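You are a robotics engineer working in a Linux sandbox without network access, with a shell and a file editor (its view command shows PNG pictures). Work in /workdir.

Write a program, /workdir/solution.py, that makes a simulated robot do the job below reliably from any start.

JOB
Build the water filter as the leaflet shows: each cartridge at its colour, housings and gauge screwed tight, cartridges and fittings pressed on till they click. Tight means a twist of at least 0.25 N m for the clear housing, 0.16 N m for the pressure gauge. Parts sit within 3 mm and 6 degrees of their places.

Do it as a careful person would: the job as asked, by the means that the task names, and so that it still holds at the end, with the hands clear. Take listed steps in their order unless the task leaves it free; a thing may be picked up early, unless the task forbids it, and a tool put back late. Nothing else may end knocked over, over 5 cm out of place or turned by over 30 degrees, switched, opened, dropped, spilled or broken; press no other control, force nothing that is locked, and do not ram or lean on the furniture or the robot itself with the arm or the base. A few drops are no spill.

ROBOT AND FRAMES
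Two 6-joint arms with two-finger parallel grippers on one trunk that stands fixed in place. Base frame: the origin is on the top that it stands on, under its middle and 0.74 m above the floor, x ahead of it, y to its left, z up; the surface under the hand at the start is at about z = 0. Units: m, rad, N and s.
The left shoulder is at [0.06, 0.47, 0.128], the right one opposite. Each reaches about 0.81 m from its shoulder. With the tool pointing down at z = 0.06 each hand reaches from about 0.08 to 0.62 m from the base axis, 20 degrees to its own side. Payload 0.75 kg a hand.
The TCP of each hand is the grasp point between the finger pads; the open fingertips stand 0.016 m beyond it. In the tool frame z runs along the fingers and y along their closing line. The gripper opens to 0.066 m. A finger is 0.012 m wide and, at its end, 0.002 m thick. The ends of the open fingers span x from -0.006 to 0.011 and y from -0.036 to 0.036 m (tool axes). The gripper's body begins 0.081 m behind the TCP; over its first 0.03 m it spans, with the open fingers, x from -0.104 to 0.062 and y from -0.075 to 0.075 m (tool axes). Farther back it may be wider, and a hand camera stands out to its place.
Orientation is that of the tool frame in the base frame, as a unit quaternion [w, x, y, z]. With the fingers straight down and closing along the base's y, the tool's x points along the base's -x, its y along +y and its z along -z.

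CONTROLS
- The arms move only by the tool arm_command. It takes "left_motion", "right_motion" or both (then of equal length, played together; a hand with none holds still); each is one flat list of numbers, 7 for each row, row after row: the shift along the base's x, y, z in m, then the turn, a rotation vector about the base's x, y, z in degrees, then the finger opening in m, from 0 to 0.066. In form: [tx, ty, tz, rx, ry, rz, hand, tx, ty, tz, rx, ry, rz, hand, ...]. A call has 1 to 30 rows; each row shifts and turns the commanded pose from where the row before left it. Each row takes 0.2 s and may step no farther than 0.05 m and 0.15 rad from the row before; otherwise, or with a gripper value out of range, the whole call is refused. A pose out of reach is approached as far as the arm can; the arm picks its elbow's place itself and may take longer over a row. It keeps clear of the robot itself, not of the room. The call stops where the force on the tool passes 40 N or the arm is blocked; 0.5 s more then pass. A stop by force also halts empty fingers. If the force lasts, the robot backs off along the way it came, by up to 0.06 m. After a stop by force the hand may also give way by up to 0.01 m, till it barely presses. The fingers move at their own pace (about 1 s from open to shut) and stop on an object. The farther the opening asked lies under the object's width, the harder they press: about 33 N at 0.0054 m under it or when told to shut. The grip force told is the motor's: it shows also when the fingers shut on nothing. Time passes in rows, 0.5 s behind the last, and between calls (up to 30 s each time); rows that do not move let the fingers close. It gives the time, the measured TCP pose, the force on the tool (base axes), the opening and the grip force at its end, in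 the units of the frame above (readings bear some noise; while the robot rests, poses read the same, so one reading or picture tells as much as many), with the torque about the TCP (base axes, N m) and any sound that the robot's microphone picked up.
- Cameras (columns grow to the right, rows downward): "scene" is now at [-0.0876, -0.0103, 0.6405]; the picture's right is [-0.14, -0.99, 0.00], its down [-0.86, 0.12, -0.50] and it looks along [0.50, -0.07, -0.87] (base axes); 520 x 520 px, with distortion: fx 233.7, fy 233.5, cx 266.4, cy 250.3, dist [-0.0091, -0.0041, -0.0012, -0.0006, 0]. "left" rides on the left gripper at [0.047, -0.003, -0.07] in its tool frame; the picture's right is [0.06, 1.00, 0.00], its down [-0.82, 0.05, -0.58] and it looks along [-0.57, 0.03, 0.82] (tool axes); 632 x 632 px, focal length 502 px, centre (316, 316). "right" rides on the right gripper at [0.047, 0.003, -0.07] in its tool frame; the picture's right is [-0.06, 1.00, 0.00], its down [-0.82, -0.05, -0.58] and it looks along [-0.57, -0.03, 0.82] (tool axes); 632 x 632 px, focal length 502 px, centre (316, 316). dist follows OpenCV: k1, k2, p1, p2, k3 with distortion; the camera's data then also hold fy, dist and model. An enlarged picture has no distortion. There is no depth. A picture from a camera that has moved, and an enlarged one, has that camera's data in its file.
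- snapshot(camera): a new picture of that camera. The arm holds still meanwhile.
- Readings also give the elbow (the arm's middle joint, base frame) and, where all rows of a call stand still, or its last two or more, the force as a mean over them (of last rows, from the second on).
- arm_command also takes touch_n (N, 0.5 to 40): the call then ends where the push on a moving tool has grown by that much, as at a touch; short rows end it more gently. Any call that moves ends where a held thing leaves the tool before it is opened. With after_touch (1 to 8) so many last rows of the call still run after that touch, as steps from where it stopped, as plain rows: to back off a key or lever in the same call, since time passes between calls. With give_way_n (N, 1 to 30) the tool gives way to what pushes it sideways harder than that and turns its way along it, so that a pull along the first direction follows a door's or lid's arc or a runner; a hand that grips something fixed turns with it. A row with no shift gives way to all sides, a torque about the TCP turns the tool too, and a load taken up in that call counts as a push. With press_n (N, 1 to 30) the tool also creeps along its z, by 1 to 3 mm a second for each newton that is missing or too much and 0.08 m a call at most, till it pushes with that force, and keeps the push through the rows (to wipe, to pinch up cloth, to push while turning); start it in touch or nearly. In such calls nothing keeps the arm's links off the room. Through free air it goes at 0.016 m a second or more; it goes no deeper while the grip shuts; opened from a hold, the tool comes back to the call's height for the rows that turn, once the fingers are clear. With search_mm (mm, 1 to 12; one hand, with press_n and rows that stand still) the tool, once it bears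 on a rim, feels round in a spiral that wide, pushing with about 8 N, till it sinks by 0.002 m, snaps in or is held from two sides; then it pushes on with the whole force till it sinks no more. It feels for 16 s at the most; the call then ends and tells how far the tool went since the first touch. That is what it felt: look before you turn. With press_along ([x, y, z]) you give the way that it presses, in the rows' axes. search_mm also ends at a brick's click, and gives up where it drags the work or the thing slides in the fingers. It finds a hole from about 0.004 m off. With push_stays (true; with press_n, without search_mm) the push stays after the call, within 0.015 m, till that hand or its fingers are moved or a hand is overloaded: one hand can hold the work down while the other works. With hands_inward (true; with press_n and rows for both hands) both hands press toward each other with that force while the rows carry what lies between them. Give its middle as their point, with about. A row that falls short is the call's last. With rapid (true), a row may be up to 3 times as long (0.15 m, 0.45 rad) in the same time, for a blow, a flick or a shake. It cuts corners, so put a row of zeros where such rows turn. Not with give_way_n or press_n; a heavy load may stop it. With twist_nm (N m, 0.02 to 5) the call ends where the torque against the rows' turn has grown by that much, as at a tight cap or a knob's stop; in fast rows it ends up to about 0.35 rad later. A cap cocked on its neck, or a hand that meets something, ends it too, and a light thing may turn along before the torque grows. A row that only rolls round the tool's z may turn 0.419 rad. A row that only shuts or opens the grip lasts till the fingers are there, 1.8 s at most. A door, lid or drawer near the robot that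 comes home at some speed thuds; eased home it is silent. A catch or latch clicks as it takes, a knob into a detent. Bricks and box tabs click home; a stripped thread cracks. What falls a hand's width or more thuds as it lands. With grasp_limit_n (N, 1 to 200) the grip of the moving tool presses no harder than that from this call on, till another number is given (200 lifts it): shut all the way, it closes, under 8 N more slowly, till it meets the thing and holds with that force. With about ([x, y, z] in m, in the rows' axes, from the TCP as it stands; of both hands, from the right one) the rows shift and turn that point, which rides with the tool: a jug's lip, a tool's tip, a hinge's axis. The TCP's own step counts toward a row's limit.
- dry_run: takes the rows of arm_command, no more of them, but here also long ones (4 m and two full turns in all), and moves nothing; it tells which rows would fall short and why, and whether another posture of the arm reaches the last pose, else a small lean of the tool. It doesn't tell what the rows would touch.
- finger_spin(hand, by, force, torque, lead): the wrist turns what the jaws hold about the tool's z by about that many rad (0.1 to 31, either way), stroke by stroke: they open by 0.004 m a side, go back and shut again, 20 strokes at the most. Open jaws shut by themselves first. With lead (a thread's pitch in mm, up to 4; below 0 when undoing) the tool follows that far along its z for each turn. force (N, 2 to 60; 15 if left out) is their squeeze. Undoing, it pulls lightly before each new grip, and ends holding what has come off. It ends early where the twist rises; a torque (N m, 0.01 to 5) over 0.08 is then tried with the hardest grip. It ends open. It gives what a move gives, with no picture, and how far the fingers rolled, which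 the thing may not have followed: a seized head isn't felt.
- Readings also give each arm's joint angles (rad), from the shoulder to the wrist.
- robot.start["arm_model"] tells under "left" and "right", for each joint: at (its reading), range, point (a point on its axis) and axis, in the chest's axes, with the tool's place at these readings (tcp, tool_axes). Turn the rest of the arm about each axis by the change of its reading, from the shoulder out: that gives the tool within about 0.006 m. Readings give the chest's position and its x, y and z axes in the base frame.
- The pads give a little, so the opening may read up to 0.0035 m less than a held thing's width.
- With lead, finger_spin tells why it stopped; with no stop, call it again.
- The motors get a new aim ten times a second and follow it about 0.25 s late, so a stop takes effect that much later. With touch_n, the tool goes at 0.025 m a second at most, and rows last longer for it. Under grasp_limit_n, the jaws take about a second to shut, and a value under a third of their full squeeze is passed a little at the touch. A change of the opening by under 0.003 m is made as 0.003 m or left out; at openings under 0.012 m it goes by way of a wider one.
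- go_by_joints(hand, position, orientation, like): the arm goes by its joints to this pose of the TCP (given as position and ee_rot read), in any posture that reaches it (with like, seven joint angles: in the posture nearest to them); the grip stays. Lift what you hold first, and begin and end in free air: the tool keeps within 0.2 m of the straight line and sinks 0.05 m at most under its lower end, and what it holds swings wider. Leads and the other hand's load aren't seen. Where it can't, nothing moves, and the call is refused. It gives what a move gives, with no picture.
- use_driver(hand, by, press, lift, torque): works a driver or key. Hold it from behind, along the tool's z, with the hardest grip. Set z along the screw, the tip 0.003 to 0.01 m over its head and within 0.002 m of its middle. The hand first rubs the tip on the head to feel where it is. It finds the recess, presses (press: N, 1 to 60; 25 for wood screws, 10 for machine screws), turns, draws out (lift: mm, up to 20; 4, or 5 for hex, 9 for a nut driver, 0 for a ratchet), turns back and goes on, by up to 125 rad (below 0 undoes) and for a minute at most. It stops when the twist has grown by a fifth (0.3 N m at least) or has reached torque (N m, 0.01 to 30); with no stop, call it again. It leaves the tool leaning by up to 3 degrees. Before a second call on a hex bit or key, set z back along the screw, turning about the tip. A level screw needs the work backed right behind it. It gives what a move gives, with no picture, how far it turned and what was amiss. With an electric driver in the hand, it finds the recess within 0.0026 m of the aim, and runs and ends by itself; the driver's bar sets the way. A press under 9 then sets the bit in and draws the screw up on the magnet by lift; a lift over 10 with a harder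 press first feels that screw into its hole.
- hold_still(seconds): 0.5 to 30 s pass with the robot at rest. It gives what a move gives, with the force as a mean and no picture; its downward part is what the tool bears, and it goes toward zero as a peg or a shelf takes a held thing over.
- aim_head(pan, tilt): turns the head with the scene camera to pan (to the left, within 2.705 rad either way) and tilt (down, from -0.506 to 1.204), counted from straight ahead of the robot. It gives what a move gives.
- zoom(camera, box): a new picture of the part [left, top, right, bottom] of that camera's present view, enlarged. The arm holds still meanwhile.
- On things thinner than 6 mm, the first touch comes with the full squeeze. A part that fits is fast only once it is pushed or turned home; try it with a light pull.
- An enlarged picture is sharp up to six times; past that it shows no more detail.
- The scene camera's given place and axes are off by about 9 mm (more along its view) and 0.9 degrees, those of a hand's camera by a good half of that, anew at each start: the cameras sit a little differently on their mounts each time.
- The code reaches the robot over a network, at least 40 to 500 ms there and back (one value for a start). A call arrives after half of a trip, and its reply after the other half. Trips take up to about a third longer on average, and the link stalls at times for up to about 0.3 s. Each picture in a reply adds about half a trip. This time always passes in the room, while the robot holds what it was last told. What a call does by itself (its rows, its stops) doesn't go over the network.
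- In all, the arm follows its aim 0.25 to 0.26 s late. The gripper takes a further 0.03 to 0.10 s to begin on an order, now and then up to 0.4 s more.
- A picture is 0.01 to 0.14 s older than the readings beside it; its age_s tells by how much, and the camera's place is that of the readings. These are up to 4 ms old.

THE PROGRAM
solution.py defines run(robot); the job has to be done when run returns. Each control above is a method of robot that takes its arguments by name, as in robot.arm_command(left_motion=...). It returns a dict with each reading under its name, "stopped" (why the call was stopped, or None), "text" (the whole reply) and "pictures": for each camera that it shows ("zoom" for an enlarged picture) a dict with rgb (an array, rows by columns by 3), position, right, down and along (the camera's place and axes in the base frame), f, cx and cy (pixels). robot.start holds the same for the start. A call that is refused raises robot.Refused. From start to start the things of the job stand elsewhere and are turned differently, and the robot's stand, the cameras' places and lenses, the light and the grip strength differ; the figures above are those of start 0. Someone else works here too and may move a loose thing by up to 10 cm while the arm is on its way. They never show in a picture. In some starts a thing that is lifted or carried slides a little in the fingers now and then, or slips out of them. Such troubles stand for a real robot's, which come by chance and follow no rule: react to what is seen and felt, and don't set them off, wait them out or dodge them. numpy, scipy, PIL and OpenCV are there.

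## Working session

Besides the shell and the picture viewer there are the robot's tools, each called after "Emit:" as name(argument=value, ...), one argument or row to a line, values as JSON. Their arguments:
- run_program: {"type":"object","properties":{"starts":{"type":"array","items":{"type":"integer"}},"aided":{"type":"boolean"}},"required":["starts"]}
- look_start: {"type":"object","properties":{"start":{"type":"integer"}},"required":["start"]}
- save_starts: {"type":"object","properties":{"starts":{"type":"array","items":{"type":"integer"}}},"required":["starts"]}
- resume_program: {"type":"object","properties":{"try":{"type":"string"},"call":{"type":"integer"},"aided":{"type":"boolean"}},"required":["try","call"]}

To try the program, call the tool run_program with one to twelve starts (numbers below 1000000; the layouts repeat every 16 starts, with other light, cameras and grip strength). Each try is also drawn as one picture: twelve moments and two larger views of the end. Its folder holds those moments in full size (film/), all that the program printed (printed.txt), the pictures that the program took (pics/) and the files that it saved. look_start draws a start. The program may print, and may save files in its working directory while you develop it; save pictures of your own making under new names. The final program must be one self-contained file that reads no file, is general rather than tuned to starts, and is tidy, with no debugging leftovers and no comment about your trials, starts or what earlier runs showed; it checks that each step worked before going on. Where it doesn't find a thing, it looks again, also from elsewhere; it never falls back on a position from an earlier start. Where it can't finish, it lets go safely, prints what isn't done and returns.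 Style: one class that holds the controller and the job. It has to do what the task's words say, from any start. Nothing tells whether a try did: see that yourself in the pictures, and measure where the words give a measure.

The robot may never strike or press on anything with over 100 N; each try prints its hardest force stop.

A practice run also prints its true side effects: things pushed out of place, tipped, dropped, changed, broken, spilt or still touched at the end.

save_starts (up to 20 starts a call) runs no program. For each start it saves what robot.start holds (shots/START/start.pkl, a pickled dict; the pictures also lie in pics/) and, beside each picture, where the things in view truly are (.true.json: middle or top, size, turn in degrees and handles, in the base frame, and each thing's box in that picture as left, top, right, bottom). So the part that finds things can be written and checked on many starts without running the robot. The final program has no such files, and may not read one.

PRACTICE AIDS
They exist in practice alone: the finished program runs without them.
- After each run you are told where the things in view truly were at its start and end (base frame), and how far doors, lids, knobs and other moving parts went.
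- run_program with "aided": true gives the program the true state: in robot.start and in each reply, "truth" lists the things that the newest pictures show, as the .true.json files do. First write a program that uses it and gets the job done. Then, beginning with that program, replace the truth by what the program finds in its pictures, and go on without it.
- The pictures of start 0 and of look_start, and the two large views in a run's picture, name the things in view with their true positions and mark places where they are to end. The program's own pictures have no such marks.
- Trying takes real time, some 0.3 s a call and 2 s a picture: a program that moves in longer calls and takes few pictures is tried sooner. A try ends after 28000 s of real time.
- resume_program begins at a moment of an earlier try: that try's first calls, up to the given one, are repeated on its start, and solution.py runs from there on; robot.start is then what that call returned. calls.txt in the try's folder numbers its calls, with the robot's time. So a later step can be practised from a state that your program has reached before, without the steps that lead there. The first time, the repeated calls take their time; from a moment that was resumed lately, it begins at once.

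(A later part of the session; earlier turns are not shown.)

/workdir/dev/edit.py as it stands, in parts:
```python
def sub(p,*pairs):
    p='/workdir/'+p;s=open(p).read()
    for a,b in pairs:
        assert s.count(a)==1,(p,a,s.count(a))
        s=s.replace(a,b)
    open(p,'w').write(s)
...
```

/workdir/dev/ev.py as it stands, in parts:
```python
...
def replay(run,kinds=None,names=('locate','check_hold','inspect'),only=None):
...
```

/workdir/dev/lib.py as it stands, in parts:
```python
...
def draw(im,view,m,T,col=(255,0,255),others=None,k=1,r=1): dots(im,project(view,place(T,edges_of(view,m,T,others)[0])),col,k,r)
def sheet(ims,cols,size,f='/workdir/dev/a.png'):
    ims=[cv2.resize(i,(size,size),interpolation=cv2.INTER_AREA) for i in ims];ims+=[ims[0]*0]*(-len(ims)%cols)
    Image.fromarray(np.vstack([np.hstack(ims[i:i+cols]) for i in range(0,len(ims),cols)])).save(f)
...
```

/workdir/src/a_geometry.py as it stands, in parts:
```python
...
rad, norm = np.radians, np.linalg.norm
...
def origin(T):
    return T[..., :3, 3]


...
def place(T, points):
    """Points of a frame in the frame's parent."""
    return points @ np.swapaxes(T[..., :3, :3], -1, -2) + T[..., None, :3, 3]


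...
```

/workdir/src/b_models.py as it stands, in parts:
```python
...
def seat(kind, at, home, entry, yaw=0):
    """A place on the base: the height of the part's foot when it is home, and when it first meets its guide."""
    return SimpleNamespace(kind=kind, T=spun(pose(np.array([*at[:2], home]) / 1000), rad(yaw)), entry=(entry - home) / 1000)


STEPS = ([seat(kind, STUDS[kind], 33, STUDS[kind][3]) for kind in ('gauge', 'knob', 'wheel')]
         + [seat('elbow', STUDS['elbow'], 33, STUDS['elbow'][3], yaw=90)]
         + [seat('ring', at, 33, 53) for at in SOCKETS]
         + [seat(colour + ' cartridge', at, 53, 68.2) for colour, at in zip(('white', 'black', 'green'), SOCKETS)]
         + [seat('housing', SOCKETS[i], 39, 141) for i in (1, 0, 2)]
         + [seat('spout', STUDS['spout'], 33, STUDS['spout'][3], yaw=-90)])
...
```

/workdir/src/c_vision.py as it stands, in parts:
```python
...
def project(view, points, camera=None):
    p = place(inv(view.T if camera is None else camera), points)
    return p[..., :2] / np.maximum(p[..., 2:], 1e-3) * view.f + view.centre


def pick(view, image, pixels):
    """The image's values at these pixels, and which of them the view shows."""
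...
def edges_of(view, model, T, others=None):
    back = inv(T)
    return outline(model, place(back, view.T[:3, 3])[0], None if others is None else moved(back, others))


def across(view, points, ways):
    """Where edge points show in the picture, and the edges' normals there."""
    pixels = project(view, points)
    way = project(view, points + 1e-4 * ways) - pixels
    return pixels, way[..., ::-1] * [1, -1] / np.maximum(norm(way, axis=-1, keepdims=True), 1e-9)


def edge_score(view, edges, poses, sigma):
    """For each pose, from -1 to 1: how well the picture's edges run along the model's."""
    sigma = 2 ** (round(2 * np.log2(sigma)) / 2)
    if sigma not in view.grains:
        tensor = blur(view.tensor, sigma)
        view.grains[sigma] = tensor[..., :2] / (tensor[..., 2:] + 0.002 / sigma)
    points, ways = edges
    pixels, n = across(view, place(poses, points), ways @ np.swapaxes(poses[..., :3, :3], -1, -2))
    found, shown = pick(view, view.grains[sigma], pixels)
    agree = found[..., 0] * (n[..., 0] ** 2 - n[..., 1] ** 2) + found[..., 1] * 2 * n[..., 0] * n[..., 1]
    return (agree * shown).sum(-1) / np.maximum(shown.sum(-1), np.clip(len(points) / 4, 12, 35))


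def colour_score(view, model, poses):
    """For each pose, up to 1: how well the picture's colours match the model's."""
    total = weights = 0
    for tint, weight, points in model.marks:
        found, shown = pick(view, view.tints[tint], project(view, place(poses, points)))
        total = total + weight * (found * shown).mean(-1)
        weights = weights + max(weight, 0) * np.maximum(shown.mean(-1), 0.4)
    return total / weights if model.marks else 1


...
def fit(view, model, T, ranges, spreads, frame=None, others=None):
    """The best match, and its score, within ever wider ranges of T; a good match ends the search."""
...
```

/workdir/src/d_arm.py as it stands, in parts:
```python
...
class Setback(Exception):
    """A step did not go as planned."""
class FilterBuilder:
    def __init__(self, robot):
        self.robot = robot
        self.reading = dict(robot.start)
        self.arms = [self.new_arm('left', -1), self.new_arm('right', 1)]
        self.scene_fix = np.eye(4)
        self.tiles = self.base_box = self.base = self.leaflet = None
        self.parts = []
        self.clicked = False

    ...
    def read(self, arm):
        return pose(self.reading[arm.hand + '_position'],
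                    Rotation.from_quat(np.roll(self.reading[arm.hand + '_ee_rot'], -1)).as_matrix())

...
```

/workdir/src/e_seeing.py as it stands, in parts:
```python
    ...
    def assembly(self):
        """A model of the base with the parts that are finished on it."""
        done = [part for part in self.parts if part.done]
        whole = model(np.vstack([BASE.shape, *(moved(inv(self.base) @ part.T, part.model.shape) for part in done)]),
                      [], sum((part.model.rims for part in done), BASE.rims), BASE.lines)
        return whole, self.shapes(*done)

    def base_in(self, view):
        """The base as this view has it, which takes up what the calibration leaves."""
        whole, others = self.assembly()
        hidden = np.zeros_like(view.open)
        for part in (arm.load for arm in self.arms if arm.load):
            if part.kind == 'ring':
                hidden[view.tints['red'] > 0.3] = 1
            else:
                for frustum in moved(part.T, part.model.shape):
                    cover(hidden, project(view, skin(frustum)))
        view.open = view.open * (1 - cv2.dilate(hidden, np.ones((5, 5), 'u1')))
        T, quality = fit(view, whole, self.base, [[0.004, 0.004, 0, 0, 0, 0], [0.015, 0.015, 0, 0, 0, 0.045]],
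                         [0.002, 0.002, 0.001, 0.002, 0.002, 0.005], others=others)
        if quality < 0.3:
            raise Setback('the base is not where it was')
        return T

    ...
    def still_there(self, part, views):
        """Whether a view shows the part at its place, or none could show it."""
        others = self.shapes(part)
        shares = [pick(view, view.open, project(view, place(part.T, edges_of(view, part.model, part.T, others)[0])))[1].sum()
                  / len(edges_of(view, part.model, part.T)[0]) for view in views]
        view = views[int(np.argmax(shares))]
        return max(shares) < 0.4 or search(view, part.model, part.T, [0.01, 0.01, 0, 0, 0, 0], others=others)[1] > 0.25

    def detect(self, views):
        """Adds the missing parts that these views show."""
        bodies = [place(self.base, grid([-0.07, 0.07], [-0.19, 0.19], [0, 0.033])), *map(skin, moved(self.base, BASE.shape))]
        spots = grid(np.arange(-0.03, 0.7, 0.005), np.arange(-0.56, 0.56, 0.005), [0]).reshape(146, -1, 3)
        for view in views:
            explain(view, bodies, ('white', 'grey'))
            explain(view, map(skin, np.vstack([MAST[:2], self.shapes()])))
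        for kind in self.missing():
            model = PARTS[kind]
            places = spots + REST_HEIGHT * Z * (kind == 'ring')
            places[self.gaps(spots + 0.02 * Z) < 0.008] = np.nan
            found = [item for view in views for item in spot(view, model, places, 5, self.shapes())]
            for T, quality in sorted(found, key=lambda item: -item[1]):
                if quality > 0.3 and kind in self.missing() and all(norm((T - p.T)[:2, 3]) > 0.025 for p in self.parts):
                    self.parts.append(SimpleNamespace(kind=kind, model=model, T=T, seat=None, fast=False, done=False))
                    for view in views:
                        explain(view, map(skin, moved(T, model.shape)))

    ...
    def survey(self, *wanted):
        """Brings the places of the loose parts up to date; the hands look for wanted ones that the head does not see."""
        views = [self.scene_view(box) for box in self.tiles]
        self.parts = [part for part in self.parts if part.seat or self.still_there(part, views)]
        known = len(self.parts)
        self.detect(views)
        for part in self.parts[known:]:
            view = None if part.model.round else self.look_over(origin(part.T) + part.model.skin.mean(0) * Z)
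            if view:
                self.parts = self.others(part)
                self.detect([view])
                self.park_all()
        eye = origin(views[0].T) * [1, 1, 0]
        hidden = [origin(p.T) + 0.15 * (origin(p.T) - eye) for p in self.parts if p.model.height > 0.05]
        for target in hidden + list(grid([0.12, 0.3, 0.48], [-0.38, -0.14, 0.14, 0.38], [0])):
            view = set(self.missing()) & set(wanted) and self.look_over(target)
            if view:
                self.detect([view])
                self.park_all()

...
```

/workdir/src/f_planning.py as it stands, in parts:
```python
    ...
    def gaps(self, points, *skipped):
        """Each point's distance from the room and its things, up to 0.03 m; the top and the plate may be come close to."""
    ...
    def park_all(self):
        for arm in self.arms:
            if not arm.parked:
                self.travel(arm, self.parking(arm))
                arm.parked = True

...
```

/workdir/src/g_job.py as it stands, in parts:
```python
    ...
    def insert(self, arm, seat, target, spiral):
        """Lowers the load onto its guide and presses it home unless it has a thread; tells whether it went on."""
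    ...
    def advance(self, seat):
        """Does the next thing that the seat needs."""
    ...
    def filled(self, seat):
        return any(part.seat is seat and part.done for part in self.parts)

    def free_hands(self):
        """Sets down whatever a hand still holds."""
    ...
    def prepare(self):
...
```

```bash
cd /workdir; cat dev/harness.py dev/mk.sh dev/ts.sh dev/x5.py dev/ev.py dev/lib.py dev/fake.py dev/edit.py; ls runs | tail -30
```

```text
import pickle, time, traceback, os, copy
np.set_printoptions(precision=4, suppress=True, linewidth=150)
class Recorder:
    def __init__(s, robot): s._r = robot; s.log = []; s.start = robot.start; s.Refused = robot.Refused; s.log.append(('start', {}, s.pack(robot.start))); s.truth = robot.start.get('truth')
    def pack(s, r):
        d = dict(r); d['pictures'] = {c: dict(p, rgb=cv2.imencode('.png', p['rgb'])[1]) for c, p in r.get('pictures', {}).items()}; return d
    def __getattr__(s, name):
        def f(**kw):
            try: r = getattr(s._r, name)(**kw)
            except s.Refused as e: s.log.append((name, kw, str(e))); raise
            s.log.append((name, kw, s.pack(r)))
            if r.get('pictures'): s.truth = r.get('truth')
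            h = [l for l in r['text'].split('\n') if l.startswith(('heard', 'stopped', 'fingers rolled')) or 'first touch' in l or 'out of reach' in l]
            if h: LOG('   ', name[:4], '|'.join(x.replace('stopped in row', 'row').replace('tool went since the first touch', 'went')[:95] for x in h))
            return r
        return f
_TR = open('trace.txt', 'w'); _S = SimpleNamespace(rec=None, states={}, off=0)
def LOG(*a): print(len(_S.rec.log) - 1 + _S.off, *a, file=_TR, flush=True)
_NAME = {'gauge': 'pressure gauge', 'knob': 'blue knob', 'wheel': 'yellow month wheel', 'elbow': 'inlet elbow', 'ring': 'red seal ring', 'housing': 'clear housing', 'spout': 'swan neck spout'}
def mm(v): return '[' + ' '.join('%.1f' % (1000 * x) for x in v) + ']'
def terr(b, part, T=None):
    T = part.T if T is None else T
    B = pose([min((.265, .315, .365), key=lambda x: abs(x - _S.B0[0, 3])), min((0, -.05), key=lambda y: abs(y - _S.B0[1, 3])), 0]); T = B @ inv(_S.B0) @ T
    c = place(T, np.array([{'elbow': .0075, 'spout': .0255}.get(part.kind, 0), 0, part.model.skin[:, 2].max() / 2 + .0003 * (part.kind == 'ring')]))[0]
    L = [t for t in _S.rec.truth or [] if t['name'] == _NAME.get(part.kind, part.kind)]
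    if not L: return f'at{mm(c)} lean{np.degrees(lean(T)):.0f}'
    t = min(L, key=lambda t: norm(c - t['centre']))
    return f"err{mm(c - t['centre'])} lean{np.degrees(lean(T)):.0f}/{t.get('tilt')}" + ('' if part.model.round else f" dyaw{(np.degrees(heading(T[:3, 0])) - t['yaw'] + (180 if part.kind == 'spout' else 0)) % 360 - 180:.1f}")
def traced(name, fmt):
    f = getattr(FilterBuilder, name)
    def g(self, *a, **k):
        _S.q = []; r = f(self, *a, **k)
        try: LOG(' ', name, fmt(self, r, *a, **k), *['q%.2f' % q for q in _S.q[-1:]])
        except Exception as e: LOG(name, 'fmt failed', repr(e))
        return r
    setattr(FilterBuilder, name, g)
def _q(f):
    def g(*a, **k): r = f(*a, **k); _S.q.append(r[1]); return r
    return g
_S.q = []; search = _q(search); fit = _q(fit); _S.events = []
traced('locate', lambda b, r, v, p: terr(b, p))
traced('check_hold', lambda b, r, a, v: terr(b, a.load) + f' w{b.width(a):.4f}')
traced('base_in', lambda b, r, v: mm(origin(r) - origin(_S.B0)))
traced('find_base', lambda b, r: setattr(_S, 'B0', b.base) or '')
traced('inspect', lambda b, r, a, p: f'rel{mm(origin(r))} ' + terr(b, p) + ('' if p.model.round else f' yaw{np.degrees(heading(r[:3, 0])):.1f}'))
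traced('settle', lambda b, r, *a, **k: mm(r))
traced('plan', lambda b, p, s: f"{p.arm.hand} {s.kind} at {p.part.T[:2, 3].round(3)} tilt{np.degrees(np.pi - lean(p.grasp)):.0f} c{p.cost:.1f} {'seat' if p.seat else 'relay'}")
traced('calibrate', lambda b, r, a: f'{a.hand} {np.degrees(a.errors[0]).round(1)} {mm(a.errors[1, :3])} {mm(a.errors[2, :3])}')
traced('survey', lambda b, r, *a: f'missing {b.missing()}')
traced('follow_base', lambda b, r: mm(origin(b.base) - origin(_S.B0)))
traced('tighten', lambda b, r, a, t: f'{r} {b.twist(a):.2f}')
def _dump(self):
    d = {k: v for k, v in self.__dict__.items() if k not in ('robot', 'reading', 'parts', 'arms')}
    d['parts'] = [dict(vars(p), model=None, seat=None if p.seat is None else [s is p.seat for s in STEPS].index(True)) for p in self.parts]
    d['arms'] = [SimpleNamespace(**dict(vars(a), load=None if a.load is None else [p is a.load for p in self.parts].index(True))) for a in self.arms]
    d['B0'] = _S.B0
    return pickle.dumps(d)
def _evented(name):
    f = getattr(FilterBuilder, name)
    def g(self, *a):
        part = [i for i, p in enumerate(self.parts) for x in a if x is p]
        _S.events.append((name, len(_S.rec.log) - 1 + 2 * (name == 'inspect'), part[0] if part else None, _dump(self)))
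        return f(self, *a)
    setattr(FilterBuilder, name, g)
for _n in ('locate', 'check_hold', 'inspect', 'base_in'): _evented(_n)
_adv = FilterBuilder.advance
def _advance(self, seat):
    _S.states[len(_S.rec.log) - 1 + _S.off] = _dump(self)
    LOG('==', seat.kind, 't%.0f cpu%.0f' % (self.reading['t'], time.process_time()))
    try: _adv(self, seat)
    except Setback as e: LOG('SETBACK', e); raise
FilterBuilder.advance = _advance
if 'RESUME' in globals():
    def _prepare(self):
        d = pickle.loads(pickle.load(open(f'/workdir/runs/{RESUME[0]}/states.pkl', 'rb'))[RESUME[1]]); _S.off = RESUME[1]
        d['parts'] = [SimpleNamespace(**dict(p, model=PARTS[p['kind']], seat=None if p['seat'] is None else STEPS[p['seat']])) for p in d['parts']]
        self.__dict__.update(d); _S.B0 = d['B0']
    FilterBuilder.prepare = _prepare
_run = run
def run(robot):
    _S.rec = rec = Recorder(robot); t = time.process_time()
    try: _run(rec)
    except Exception: print(traceback.format_exc()[-700:])
    finally: pickle.dump(rec.log, open('log.pkl', 'wb')); pickle.dump(_S.states, open('states.pkl', 'wb')); pickle.dump(_S.events, open('events.pkl', 'wb')); print('cpu %.0f' % (time.process_time() - t))
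#!/bin/bash
# mk.sh [extra python lines] [experiment file] -> dev solution with harness
cd /workdir; (cat src/*.py; echo; echo "$1"; cat dev/harness.py; [ -n "$2" ] && cat "$2") > solution.py; mkdir -p /tmp/chk; cd /tmp/chk; python /workdir/solution.py && python /workdir/dev/names.py /workdir/solution.py && wc -l /workdir/solution.py
#!/bin/bash
# compact trace: ts.sh run [from] [to]
awk -v a=${2:-0} -v b=${3:-99999} '$1>=a && $1<=b' runs/$1/trace.txt | sed -E 's/^[0-9]+ +(settle|base_in|locate|check_hold|inspect|arm_|fing|survey|plan|follow_base|tighten)/\1/; s/\|row 5[^|]*//; s/the (left|right) went: /went/; s/check_hold/hold/; s/follow_base /F/; s/row [0-9]+ \((left|right) hand\): //; s/; the commanded.*//; s/settle /s/; s/base_in /B/; s/locate /loc /; s/survey missing \[\].*//; s/lean/L/; s/arm_ //; s/fing fingers //; s/stopped: the twist at the wrist rose to the torque asked for/TIGHT/; s/heard: //; s/ cpu[0-9]+//; s/ err/ /; s/ seat$//' | tr '\n' ' ' | sed -E 's/([0-9]+ == )/\n\1/g; s/  +/ /g'; echo

def build(self):
    self.prepare()
    THREADS['gauge'].twist = 0.8
    self.fill(STEPS[0])
    for seat in STEPS[3], STEPS[-1]:
        right = seat.T; seat.T = spun(right, rad(12))
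        self.advance(seat)
        if not any(p.seat is seat for p in self.parts): self.advance(seat)
        seat.T = right
        for p in self.parts:
            if p.seat is seat: p.done = False
        self.fill(seat)
    self.park_all()
FilterBuilder.build = build
from t35 import *
def restore(state,old=False,mounts=None):
    b=FilterBuilder.__new__(FilterBuilder);d=pickle.loads(state)
    d['parts']=[SimpleNamespace(**dict(p,model=PARTS[p['kind']],seat=None if p['seat'] is None else STEPS[p['seat']])) for p in d['parts']]
    b.__dict__.update(d)
    for a in b.arms: a.load=None if a.load is None else b.parts[a.load]
    return b
def replay(run,kinds=None,names=('locate','check_hold','inspect'),only=None):
    S={s.i:s for s in shots(run)}
    for name,i,pi,state in pickle.load(open(f'/workdir/runs/{run}/events.pkl','rb')):
        if name not in names or i not in S or (only and i not in only): continue
        b=restore(state);s=S[i];arm=b.arms[s.h=='right'];part=arm.load if pi is None else b.parts[pi]
        if kinds and (part is None or part.kind not in kinds): continue
        if run[:3]=='032':
            m=(inv(s.read)@make_view(s.pic).T)[:3,:3];arm.errors[1]=np.r_[m.T@arm.errors[1,:3],m.T@arm.errors[1,3:]]
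        arm,v=handview(b,s)
        yield name,s,b,arm,v,part
def apply(name,b,arm,v,part):
    try: {'locate':lambda:b.locate(v,part),'check_hold':lambda:b.check_hold(arm,v),'inspect':lambda:b.inspect(arm,part)}[name]();return True
    except Setback: return False
def trueerr(b,s,part):
    B=pose([min((.265,.315,.365),key=lambda x:abs(x-b.B0[0,3])),min((0,-.05),key=lambda y:abs(y-b.B0[1,3])),0]);T=B@inv(b.B0)@part.T
    c=place(T,np.array([{'elbow':.0075,'spout':.0255}.get(part.kind,0),0,part.model.skin[:,2].max()/2]))[0]
    L=[t for t in s.truth or [] if t['name']==NAME.get(part.kind,part.kind)]
    if not L: return '-'
    t=min(L,key=lambda t:norm(c-t['centre']));return f"{(1e3*(c-t['centre'])).round(1)} L{np.degrees(lean(T)):.0f}/{t.get('tilt')}"
if __name__=='__main__':
    ims=[]
    for run in sys.argv[2:]:
        for name,s,b,arm,v,part in replay(run,sys.argv[1].split(',')):
            ok=apply(name,b,arm,v,part);q=score(v,part.model,part.T[None],max(.0002/pixel_size(v,part.T),1))[0]
            print(run[4:],s.i,name[:5],ok or 'FAIL',trueerr(b,s,part),'q%.2f'%q)
            s.pic['rgb']=(np.exp(v.shade)-25).clip(0,255).astype('u1')
            ims.append(label(tile(s,v,part.model,[(part.T,(255,0,255))]),f'{s.i} {q:.2f}'))
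    sheet(ims[::max(len(ims)//12,1)][:12],4,330)
import sys,glob,pickle,time,re;sys.path.insert(0,'/workdir/dev')
exec(''.join(open(f).read() for f in sorted(glob.glob('/workdir/src/*.py'))))
from PIL import Image
np.set_printoptions(precision=4,suppress=True,linewidth=170)
def unpack(r):
    if isinstance(r,str): return r
    d=dict(r);d['pictures']={c:dict(p,rgb=cv2.imdecode(p['rgb'],1)) for c,p in r['pictures'].items()};return d
def load(run): return pickle.load(open(glob.glob(f'/workdir/runs/{run}/log.pkl')[0],'rb'))
def readpose(d,h): return pose(d[h+'_position'],Rotation.from_quat(np.roll(d[h+'_ee_rot'],-1)).as_matrix())
def shots(run):
    st={};out=[]
    for i,(name,kw,r) in enumerate(load(run)):
        if isinstance(r,str): continue
        st.update(r)
        if name in('snapshot','zoom'):
            p=list(unpack(r)['pictures'].values())[0];h=kw['camera']
            out.append(SimpleNamespace(i=i,name=name,h=h,pic=p,truth=r.get('truth'),st=dict(st),read=readpose(st,h) if h!='scene' else None))
    return out
def dots(im,px,col=(255,0,255),k=1,r=1):
    for u in px: cv2.circle(im,tuple(((u+.5)*k).clip(-9999,9999).astype(int).tolist()),r,col,-1)
def draw(im,view,m,T,col=(255,0,255),others=None,k=1,r=1): dots(im,project(view,place(T,edges_of(view,m,T,others)[0])),col,k,r)
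def sheet(ims,cols,size,f='/workdir/dev/a.png'):
    ims=[cv2.resize(i,(size,size),interpolation=cv2.INTER_AREA) for i in ims];ims+=[ims[0]*0]*(-len(ims)%cols)
    Image.fromarray(np.vstack([np.hstack(ims[i:i+cols]) for i in range(0,len(ims),cols)])).save(f)
def label(im,t): cv2.putText(im,t,(4,22),0,.75,(255,255,0),2);return im
def attach(P,shape):
    d=np.stack([abs(gap_to_shape(P,shape[j:j+1])) for j in range(len(shape))],1);j=d.argmin(1);s=shape[j]
    ax=s[:,3:6]-s[:,:3];t=((P-s[:,:3])*ax).sum(1)/(ax*ax).sum(1);u=P-s[:,:3]-t[:,None]*ax;r=norm(u,axis=1)
    return j,t,u/r[:,None],(s[:,8]>0)&(abs(r-s[:,8])<1e-4),d.min(1)<1e-4
def rebuild(at,shape):
    j,t,u,bore,on=at;s=shape[j];r=np.where(bore,s[:,8],s[:,6]+t*(s[:,7]-s[:,6]))
    return s[:,:3]+t[:,None]*(s[:,3:6]-s[:,:3])+r[:,None]*u

about_z=lambda a:about(Z,a)
wrap=lambda a:(a+np.pi)%(2*np.pi)-np.pi
def plot(series,w=750,h=190,grid_=.5):
    im=np.full((h,w,3),255,'u1');lo=min(np.min(s) for s,_ in series)-.05;hi=max(np.max(s) for s,_ in series)+.05
    Y_=lambda v:((hi-np.asarray(v))/(hi-lo)*(h-1)).astype(int)
    for g in np.arange(np.ceil(lo/grid_)*grid_,hi,grid_): cv2.line(im,(0,int(Y_(g))),(w,int(Y_(g))),(215,215,215),1)
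    for s,c in series:
        P=np.c_[np.linspace(3,w-3,len(s)).astype(int),Y_(s)];cv2.polylines(im,[P.astype('i4')],False,c,1,cv2.LINE_AA)
        for p in P: cv2.circle(im,tuple(p.tolist()),1,c,-1)
    cv2.rectangle(im,(0,0),(w-1,h-1),(0,0,0),1);return im
from lib import *
class Replay:
    def __init__(s,run): s.L=load(run);s.i=0;s.start=unpack(s.L[0][2]);s.Refused=RuntimeError
    def __getattr__(s,name):
        def f(**kw):
            s.i+=1;assert s.L[s.i][0]==name,(s.i,name,s.L[s.i][0]);return unpack(s.L[s.i][2])
        return f
if __name__=='__main__':
  for run in sys.argv[1:]:
    b=FilterBuilder(Replay(run));b.calibrate=lambda a:1/0
    try: b.prepare()
    except ZeroDivisionError: pass
    print(run,origin(b.base),origin(b.leaflet),[(p.kind[:5],*origin(p.T)[:2].round(2).tolist()) for p in b.parts] if '111' in run else '')
    for arm in b.arms:
        targets = origin(b.base) + 0.04 * Z - arm.side * np.outer([0, 0.07, 0.14], Y)
        poses = b.viewpoints(arm, targets, [0, 30, -30, 60, -60, 90, -90, 120, -120], [0, 15, -20], [0.26, 0.22, 0.18]);print(len(poses),origin(poses[:1]),np.degrees(inverse(arm,poses[:1])).round())
def sub(p,*pairs):
    p='/workdir/'+p;s=open(p).read()
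    for a,b in pairs:
        assert s.count(a)==1,(p,a,s.count(a))
        s=s.replace(a,b)
    open(p,'w').write(s)
def redef(p,name,new):
    import re
    p='/workdir/'+p;s=open(p).read()
    m=re.search(r'^( *)def '+name+r'\(.*?\n(?=\n*(?:\1\S|\S|\Z))',s,re.S|re.M)
    i=m.start();ind=len(m.group(1));L=s[i:].split('\n');k=1
    while k<len(L) and (not L[k].strip() or len(L[k])-len(L[k].lstrip())>ind): k+=1
    while not L[k-1].strip(): k-=1
    open(p,'w').write(s[:i]+(new.strip('\n')+'\n' if new else '')+'\n'.join(L[k+(not new):]))
031_start0
031_start3
031_start5
032_start0
032_start13
032_start3
032_start5
032_start6
032_start9
033_start0
033_start13
033_start22
033_start27
033_start5
033_start9
034_start9
035_start100
035_start103
035_start104
035_start105
035_start106
035_start107
035_start108
035_start110
035_start111
035_start96
035_start97
035_start98
036_start96
036_start98
```

```bash
cd /workdir; sed -n 98,112p src/b_models.py; dev/ts.sh 036_start96; echo; dev/ts.sh 036_start98; cat dev/t35.py
```

```text
SOCKETS = [(20, 82), (20, 0), (20, -82)]
STUDS = {'gauge': (-38, 152, 4.1, 44.8), 'elbow': (35, 158, 4.7, 45.5), 'wheel': (-46, 0, 3, 39.3),
         'knob': (-38, -152, 3.9, 45.5), 'spout': (35, -158, 5.8, 45.7)}
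BASE = model(
    np.vstack([lathe((33, 52, 21.7), (52, 53, 21.7, 20.9), (53, 68.2, 5), at=at) for at in SOCKETS]
              + [lathe((33, top, radius), at=(x, y)) for x, y, radius, top in STUDS.values()]),
    [('white', 1, [(x, y + d, 53) for x, y in SOCKETS for d in (-13, 13)]),
     ('grey', 2, grid([-55, 0, 55], [-175, -120, -41, 41, 120, 175], [33])),
     ('grey', -1, [*grid([-100, 110], [-150, -50, 50, 150], [0]), *grid([-30, 30], [-225, 225], [0])])],
    rims=[(1, 0), (1, 0), (0, 1)] * 3 + [(0, 1)] * 5,
    lines=np.vstack([edge_line(border(69.1, 189.1, 30.5), 8), edge_line(border(69.4, 189.5, 1.9)[::-1], 8)]))

# The open fingers in the tool frame, by the edges that they show to the hand's camera.
FINGER = np.array([(13.63, 47.39, -12), (8.56, 33.1, 16.26), (-1.64, 32.93, 15.84), (-15.01, 36.68, -20)])
FINGERS = model(np.zeros((0, 9)), [('black', 1, grid([0, 5], [-35, 35], [0, 10])), ('black', -1, grid([0, 5], [-29, 29], [8, 14]))],
6 find_base q0.76 44 calibrate left [-0.2 -0.3 0.2 -1.1 1.8 -1.6] [-0.1 2.5 4.0] [-10.8 -1.2 -0.2] q0.89 84 calibrate right [-0.1 -0.2 0. 3.6 1.8 -0.3] [-2.6 2.3 -0.9] [1.6 -3.4 1.1] q0.87 
95 == gauge t212 F[-0.0 0.0 0.0] q0.80 plan left gauge at [0.34 0.34] tilt0 c0.0 loc [-1.0 -0.9 0.4] L0/0 q0.89 s[1.0 0.0 0.0] the held thing left the tool 108 SETBACK the left arm stopped: stopped in the held thing left the tool 
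111 == gauge t235 F[-0.0 0.0 0.0] q0.80 plan left gauge at [0.511 0.093] tilt8 c6.4 140 SETBACK the gauge is not where it was 
140 == gauge t291 F[-0.0 0.0 0.0] q0.80 plan left gauge at [0.51 0.093] tilt8 c5.6 171 SETBACK the gauge is not where it was 
171 == gauge t355 F[-0.0 0.0 0.0] q0.80 survey missing ['gauge'] q-0.28 253 SETBACK no loose gauge is in sight 
253 == gauge t512 F[-0.0 0.0 0.0] q0.80 survey missing ['gauge'] q-0.20 332 SETBACK no loose gauge is in sight 
332 == gauge t658 F[-0.0 0.0 0.0] q0.80 plan left gauge at [0.51 0.093] tilt8 c5.5 360 SETBACK the gauge is not where it was 
360 == gauge t711 F[-0.0 0.0 0.0] q0.80 survey missing ['gauge'] q-0.19 442 SETBACK no loose gauge is in sight 
442 == gauge t869 F[-0.0 -0.0 0.0] q0.80 plan left gauge at [0.511 0.17 ] tilt0 c5.2 517 SETBACK the gauge is not where it was 
517 == gauge t1015 F[-0.0 -0.0 0.0] q0.80 survey missing ['gauge'] q-0.19 598 SETBACK no loose gauge is in sight 
598 == gauge t1170 F[-0.0 -0.0 0.0] q0.80 survey missing ['gauge'] q-0.16 677 SETBACK no loose gauge is in sight 
677 == elbow t1316 F[0.0 -0.0 0.0] q0.80 survey missing ['gauge'] q0.10 plan left elbow at [0.154 0.299] tilt0 c0.4 loc [-1.0 0.3 -0.6] L0/0 dyaw0.3 q0.77 s[0.2 -0.2 0.2] hold [1.9 0.7 0.8] L1/1 dyaw0.6 w0.0239 q0.64 693 SETBACK the base is not where it was 

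6 find_base q0.73 46 calibrate left [-0.4 0.2 0. 2.3 2.6 0.3] [5.6 -1.0 5.5] [1.7 9.5 0.1] q0.87 84 calibrate right [ 0.3 0.3 0.3 -1.7 1.4 -0.3] [-0.0 -0.0 2.2] [6.3 9.5 1.1] q0.83 
95 == gauge t239 F[-0.1 -0.0 0.0] q0.80 survey missing ['spout'] q-0.11 plan left gauge at [0.417 0.442] tilt0 c0.0 loc [-1.2 1.6 1.9] L0/0 q0.90 s[-0.9 -0.3 -0.8] hold [0.1 -0.8 0.6] L1/0 w0.0385 q0.82 B[0.3 0.5 0.7] q0.83 s[0.3 -0.7 -0.1] hold [0.3 -0.4 -0.2] L1/0 w0.0385 q0.85 B[0.7 0.1 0.4] q0.80 inspect rel[-0.0 -0.0 4.9] [-0.1 0.0 -0.1] L0/0 q0.81 
122 == gauge t285 F[-0.2 0.1 0.0] q0.81 loc [-0.1 0.1 0.1] L0/0 q0.83 s[0.2 0.4 -0.3] the torque grew by the amount asked tighten False 0.45 the torque grew by the amount asked tighten False 0.51 the torque grew by the amount asked tighten False 0.57 B[-0.3 1.0 0.3] q0.81 inspect rel[-0.0 -0.0 0.3] [1.6 -1.0 0.3] L0/0 q0.80 
194 == gauge t441 F[-1.3 0.9 0.0] q0.81 loc [0.3 -0.4 0.6] L0/0 q0.78 s[-0.0 -0.1 1.2] the torque grew by the amount asked tighten False 0.58 the torque grew by the amount asked tighten False 0.55 the torque grew by the amount asked tighten False 0.56 the torque grew by the amount asked tighten False 0.61 the torque grew by the amount asked tighten False 0.55 the torque grew by the amount asked tighten False 0.59 B[-0.5 0.9 0.3] q0.80 inspect rel[-0.0 -0.0 0.3] [0.1 -0.3 0.3] L0/0 q0.84 
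290 == gauge t592 F[-1.3 0.9 0.0] q0.81 loc [0.4 -0.4 0.4] L0/0 q0.80 s[-0.2 -0.4 0.8] the torque grew by the amount asked tighten True 0.92 B[-0.8 0.9 0.4] q0.81 inspect rel[-0.0 -0.0 0.3] [0.1 -0.2 0.3] L0/0 q0.78 
312 == elbow t630 F[-1.3 0.9 0.0] q0.82 plan left elbow at [0.381 0.274] tilt0 c0.9 324 SETBACK the elbow is not where it was 
from t24 import *
NAME={'gauge': 'pressure gauge', 'knob': 'blue knob', 'wheel': 'yellow month wheel', 'elbow': 'inlet elbow', 'ring': 'red seal ring', 'housing': 'clear housing', 'spout': 'swan neck spout'}
def truepose(b,s,kind,near=None):
    m=PARTS[kind];L=[t for t in s.truth if t['name']==NAME.get(kind,kind)]
    if not L: return None,None
    F=b.base@inv(frameB(b));t=L[0] if near is None else min(L,key=lambda t:norm(place(F,np.array(t['centre']))[0]-near))
    T=spun(pose(np.array(t['centre'])),rad(t['yaw']+(180 if kind=='elbow' else 0)))@pose(-np.array([{'elbow': .0075, 'spout': .0255}.get(kind, 0),0,m.skin[:,2].max()/2]))
    return F@T,t
def crop(im,v,T,m,k=3,half=110):
    c=project(v,place(T,m.skin.mean(0)))[0];x,y=(c.clip(half,632-half)-half).astype(int);return x,y
def tile(s,v,m,fits,half=130,k=2):
    x,y=crop(None,v,fits[0][0],m,half=half);im=cv2.resize(s.pic['rgb'],None,fx=k,fy=k,interpolation=cv2.INTER_CUBIC)
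    im=(255*(im/255.)**.7).astype('u1')
    for T,col in fits: draw(im,v,m,T,col,k=k)
    return im[k*y:k*(y+2*half),k*x:k*(x+2*half)].copy()
def events(run,word,kind):
    out=[];cur=None
    for l in open(f'/workdir/runs/{run}/trace.txt'):
        w=l.split()
        if w[1]=='==': cur=l
        if w[1]==word and cur and kind in cur: out.append(int(w[0]))
    return out
if __name__=='__main__':
  kind=sys.argv[1];ims=[]
  for run in sys.argv[2:]:
    S={s.i:s for s in shots(run)}
    for word in('locate','check_hold','inspect'):
        for i in events(run,word,kind)[:1]:
            s=S[i];b=builder(run,i);arm,v=handview(b,s);T,t=truepose(b,s,kind)
            T2=refine(v,PARTS[kind],T,[.002,.002,.0005,.01,.01,.02],widths=(8,5,3,2))
            ims.append(label(tile(s,v,PARTS[kind],[(T2,(255,0,255))]),f'{i} {score(v,PARTS[kind],T2[None])[0]:.2f} {edge_score(v,edges_of(v,PARTS[kind],T2),T2,1):.2f}'))
  sheet(ims,3,520)
```

View /workdir/start0/pics/000_scene.png

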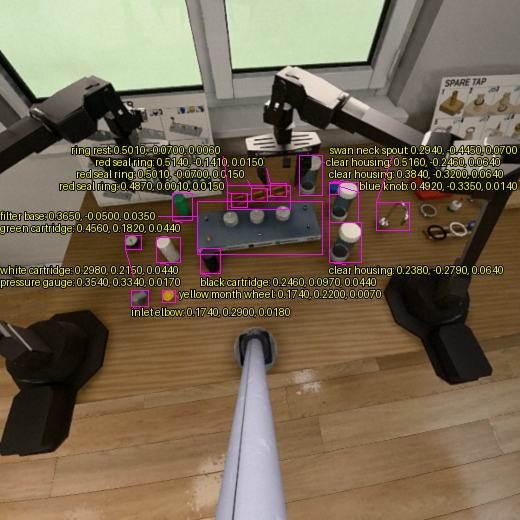

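```bash
cd /workdir/dev; cat t24.py | head -30; cat > t40.py <<'E'
from ev import *
ims=[]
for name,s,b,arm,v,part in replay('036_start96',None,names=('base_in',)):
    whole,others=b.assembly()
    try: T=b.base_in(v);print('ok')
    except Setback as e: print(e)
    for r in [[0.004, 0.004, 0, 0, 0, 0], [0.015, 0.015, 0, 0, 0, 0.045]]:
        T,q=fit(v,whole,b.base,[r],[0.002, 0.002, 0.001, 0.002, 0.002, 0.005], others=others);print(q,origin(T)-origin(b.base))
    im=s.pic['rgb'].copy();draw(im,v,whole,b.base,others=others);im[v.open==0]//=2;ims.append(im)
    e=edges_of(v,whole,b.base,others);print(len(e[0]),pick(v,v.open,project(v,place(b.base,e[0])))[1].sum())
sheet(ims,1,632)
E
python t40.py
```

```text
from lib import *
def builder(run,i):
    St=pickle.load(open(f'/workdir/runs/{run}/states.pkl','rb'));k=max(k for k in St if k<i)
    b=FilterBuilder.__new__(FilterBuilder);d=pickle.loads(St[k])
    d['parts']=[SimpleNamespace(**dict(p,model=PARTS[p['kind']],seat=None if p['seat'] is None else STEPS[p['seat']])) for p in d['parts']]
    b.__dict__.update(d);return b
def handview(b,s):
    b.reading=s.st;arm=b.arms[s.h=='right'];b.wait=lambda *a,**k:None;b.call=lambda *a,**k:{'pictures':{s.h:s.pic}}
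    return arm,b.look(arm)
def frameB(b): return pose([min((.265,.315,.365),key=lambda x:abs(x-b.base[0,3])),min((0,-.05),key=lambda y:abs(y-b.base[1,3])),0])
if __name__=='__main__':
  ims=[];m=PARTS['ring']
  for run in('018_start2','018_start4','018_start7'):
    for s in shots(run):
        if s.h=='scene' or not .004<s.st[s.h+'_grip_width']<.0068: continue
        R=[t for t in s.truth if 'ring' in t['name'] and 'rest' not in t['name'] and t['centre'][2]>.06]
        if not R: continue
        b=builder(run,s.i);arm,v=handview(b,s);tool=b.tool(arm)
        c=place(b.base@inv(frameB(b)),np.array(R[0]['centre']))[0];side=np.sign(place(inv(tool),c)[0,1])
        T0=pose(place(tool,np.array([0,side*.0254,.012]))[0]-.003*Z)
        fr=pose(place(tool,np.array([0,0,.012]))[0],tool[:3,:3])
        t=time.time();T,q=search(v,m,T0,[.004,.001,.005,.0,.12,.0],fr)
        T=refine(v,m,T,[.002,.001,.002,.03,.05,0.03],fr,widths=(8,5,3,2))
        e=misfit(v,match(v,m,T,2),T);H=inv(tool)@T
        print(run,s.i,s.h,'%.2f'%q,'%.2f'%edge_score(v,edges_of(v,m,T),T,1),'n',len(e),'res %.2f'%np.median(abs(e)),'err',(1e3*(place(T,.003*Z)[0]-c)).round(1),'lean %.1f'%np.degrees(lean(T)),R[0]['tilt'],'hold',(1e3*place(H,.003*Z)[0]).round(1),np.degrees(H[:2,2]).round(1),'%.1fs'%(time.time()-t))
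        im=s.pic['rgb'].copy();draw(im,v,m,T,(0,255,255));ims.append(im[:400,:400] if side<0 else im[:400,232:])
  sheet(ims[:9],3,450)
the base is not where it was
0.14808394505605715 [ 0.0018 -0.0015 -0.    ]
0.1475899710964046 [ 0.0006 -0.0021  0.    ]
457 4
```

View /workdir/dev/a.png

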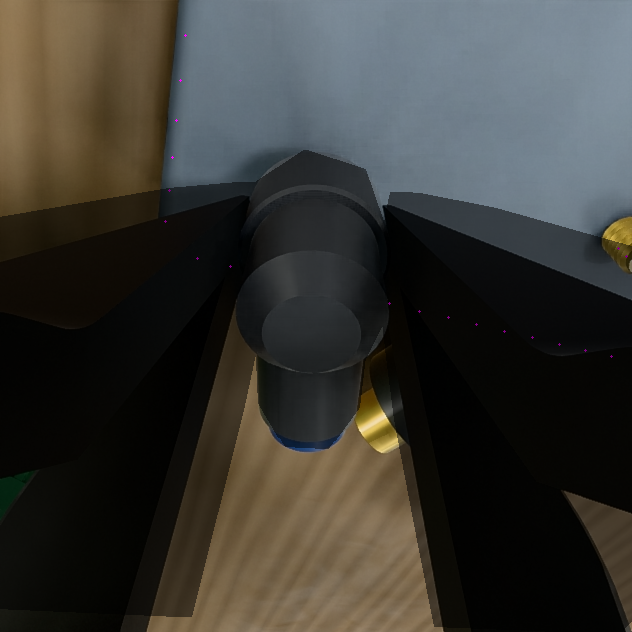

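```bash
cd /workdir; python - <<'E'
import sys;sys.path.insert(0,'dev')
from edit import *
sub('src/e_seeing.py',("""        T, quality = fit(view, whole, self.base, [[0.004, 0.004, 0, 0, 0, 0], [0.015""","""        if shown(view, whole, self.base, others) < 35:
            return self.base
        T, quality = fit(view, whole, self.base, [[0.004, 0.004, 0, 0, 0, 0], [0.015"""),
("""        shares = [pick(view, view.open, project(view, place(part.T, edges_of(view, part.model, part.T, others)[0])))[1].sum()
                  / len(edges_of(view, part.model, part.T)[0]) for view in views]""",
"""        shares = [shown(view, part.model, part.T, others) / len(edges_of(view, part.model, part.T)[0]) for view in views]"""),
("""            places[self.gaps(spots + 0.02 * Z) < 0.008] = np.nan
""","""            places[self.gaps(spots + 0.02 * Z) < 0.008] = np.nan
            for part in self.phantoms:
                places[(norm((spots - origin(part.T))[..., :2], axis=-1) < 0.015) & (part.kind == kind)] = np.nan
"""),
("""            self.parts = self.others(part)
            raise Setback(f'the {part.kind} is not where it was')""","""            self.parts = self.others(part)
            self.phantoms = [part, *self.phantoms[:3]]
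            raise Setback(f'the {part.kind} is not where it was')"""))
sub('src/d_arm.py',("self.parts = []\n","self.parts, self.phantoms = [], []\n"))
sub('src/c_vision.py',("def across(view","""def shown(view, model, T, others=None):
    \"\"\"How many of a model's edge points lie in plain view.\"\"\"
    return pick(view, view.open, project(view, place(T, edges_of(view, model, T, others)[0])))[1].sum()


def across(view"""))
s=open('src/c_vision.py').read()
s=s.replace("found, shown = pick","found, seen = pick").replace("(agree * shown).sum(-1) / np.maximum(shown.sum(-1)","(agree * seen).sum(-1) / np.maximum(seen.sum(-1)").replace("(found * shown)","(found * seen)").replace("shown.mean(-1)","seen.mean(-1)")
open('src/c_vision.py','w').write(s)
E
grep -n "shown" src/*.py
cat > dev/x6.py <<'E'

def fill(self, seat):
    lost = 0
    for _ in range(7):
        if self.filled(seat): return True
        try: self.free_hands(); self.advance(seat)
        except Setback as e:
            lost += 'no loose' in str(e) or 'no grasp' in str(e)
            if lost: break
    return self.filled(seat)
def build(self):
    self.prepare()
    bad = [seat.kind for seat in STEPS if not self.fill(seat)]
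    self.free_hands(); self.park_all(); print('not done', bad)
FilterBuilder.build = build; FilterBuilder.fill = fill
E
dev/mk.sh "" dev/x6.py; cd dev; python t40.py; python fake.py 036_start96
```

```text
src/c_vision.py:112:def shown(view, model, T, others=None):
src/e_seeing.py:119:        if shown(view, whole, self.base, others) < 35:
src/e_seeing.py:182:        shares = [shown(view, part.model, part.T, others) / len(edges_of(view, part.model, part.T)[0]) for view in views]
1596 /workdir/solution.py
ok
0.14808394505605715 [ 0.0018 -0.0015 -0.    ]
0.1475899710964046 [ 0.0006 -0.0021  0.    ]
457 4
036_start96 [ 0.3546 -0.0452  0.    ] [0.5176 0.0638 0.    ] 
80 [[0.2779 0.089  0.26  ]] [[ 60.  17.  61.  -0. 102.   0.]]
135 [[ 0.2665 -0.1723  0.26  ]] [[55.  1. 83. -0. 96.  0.]]
```

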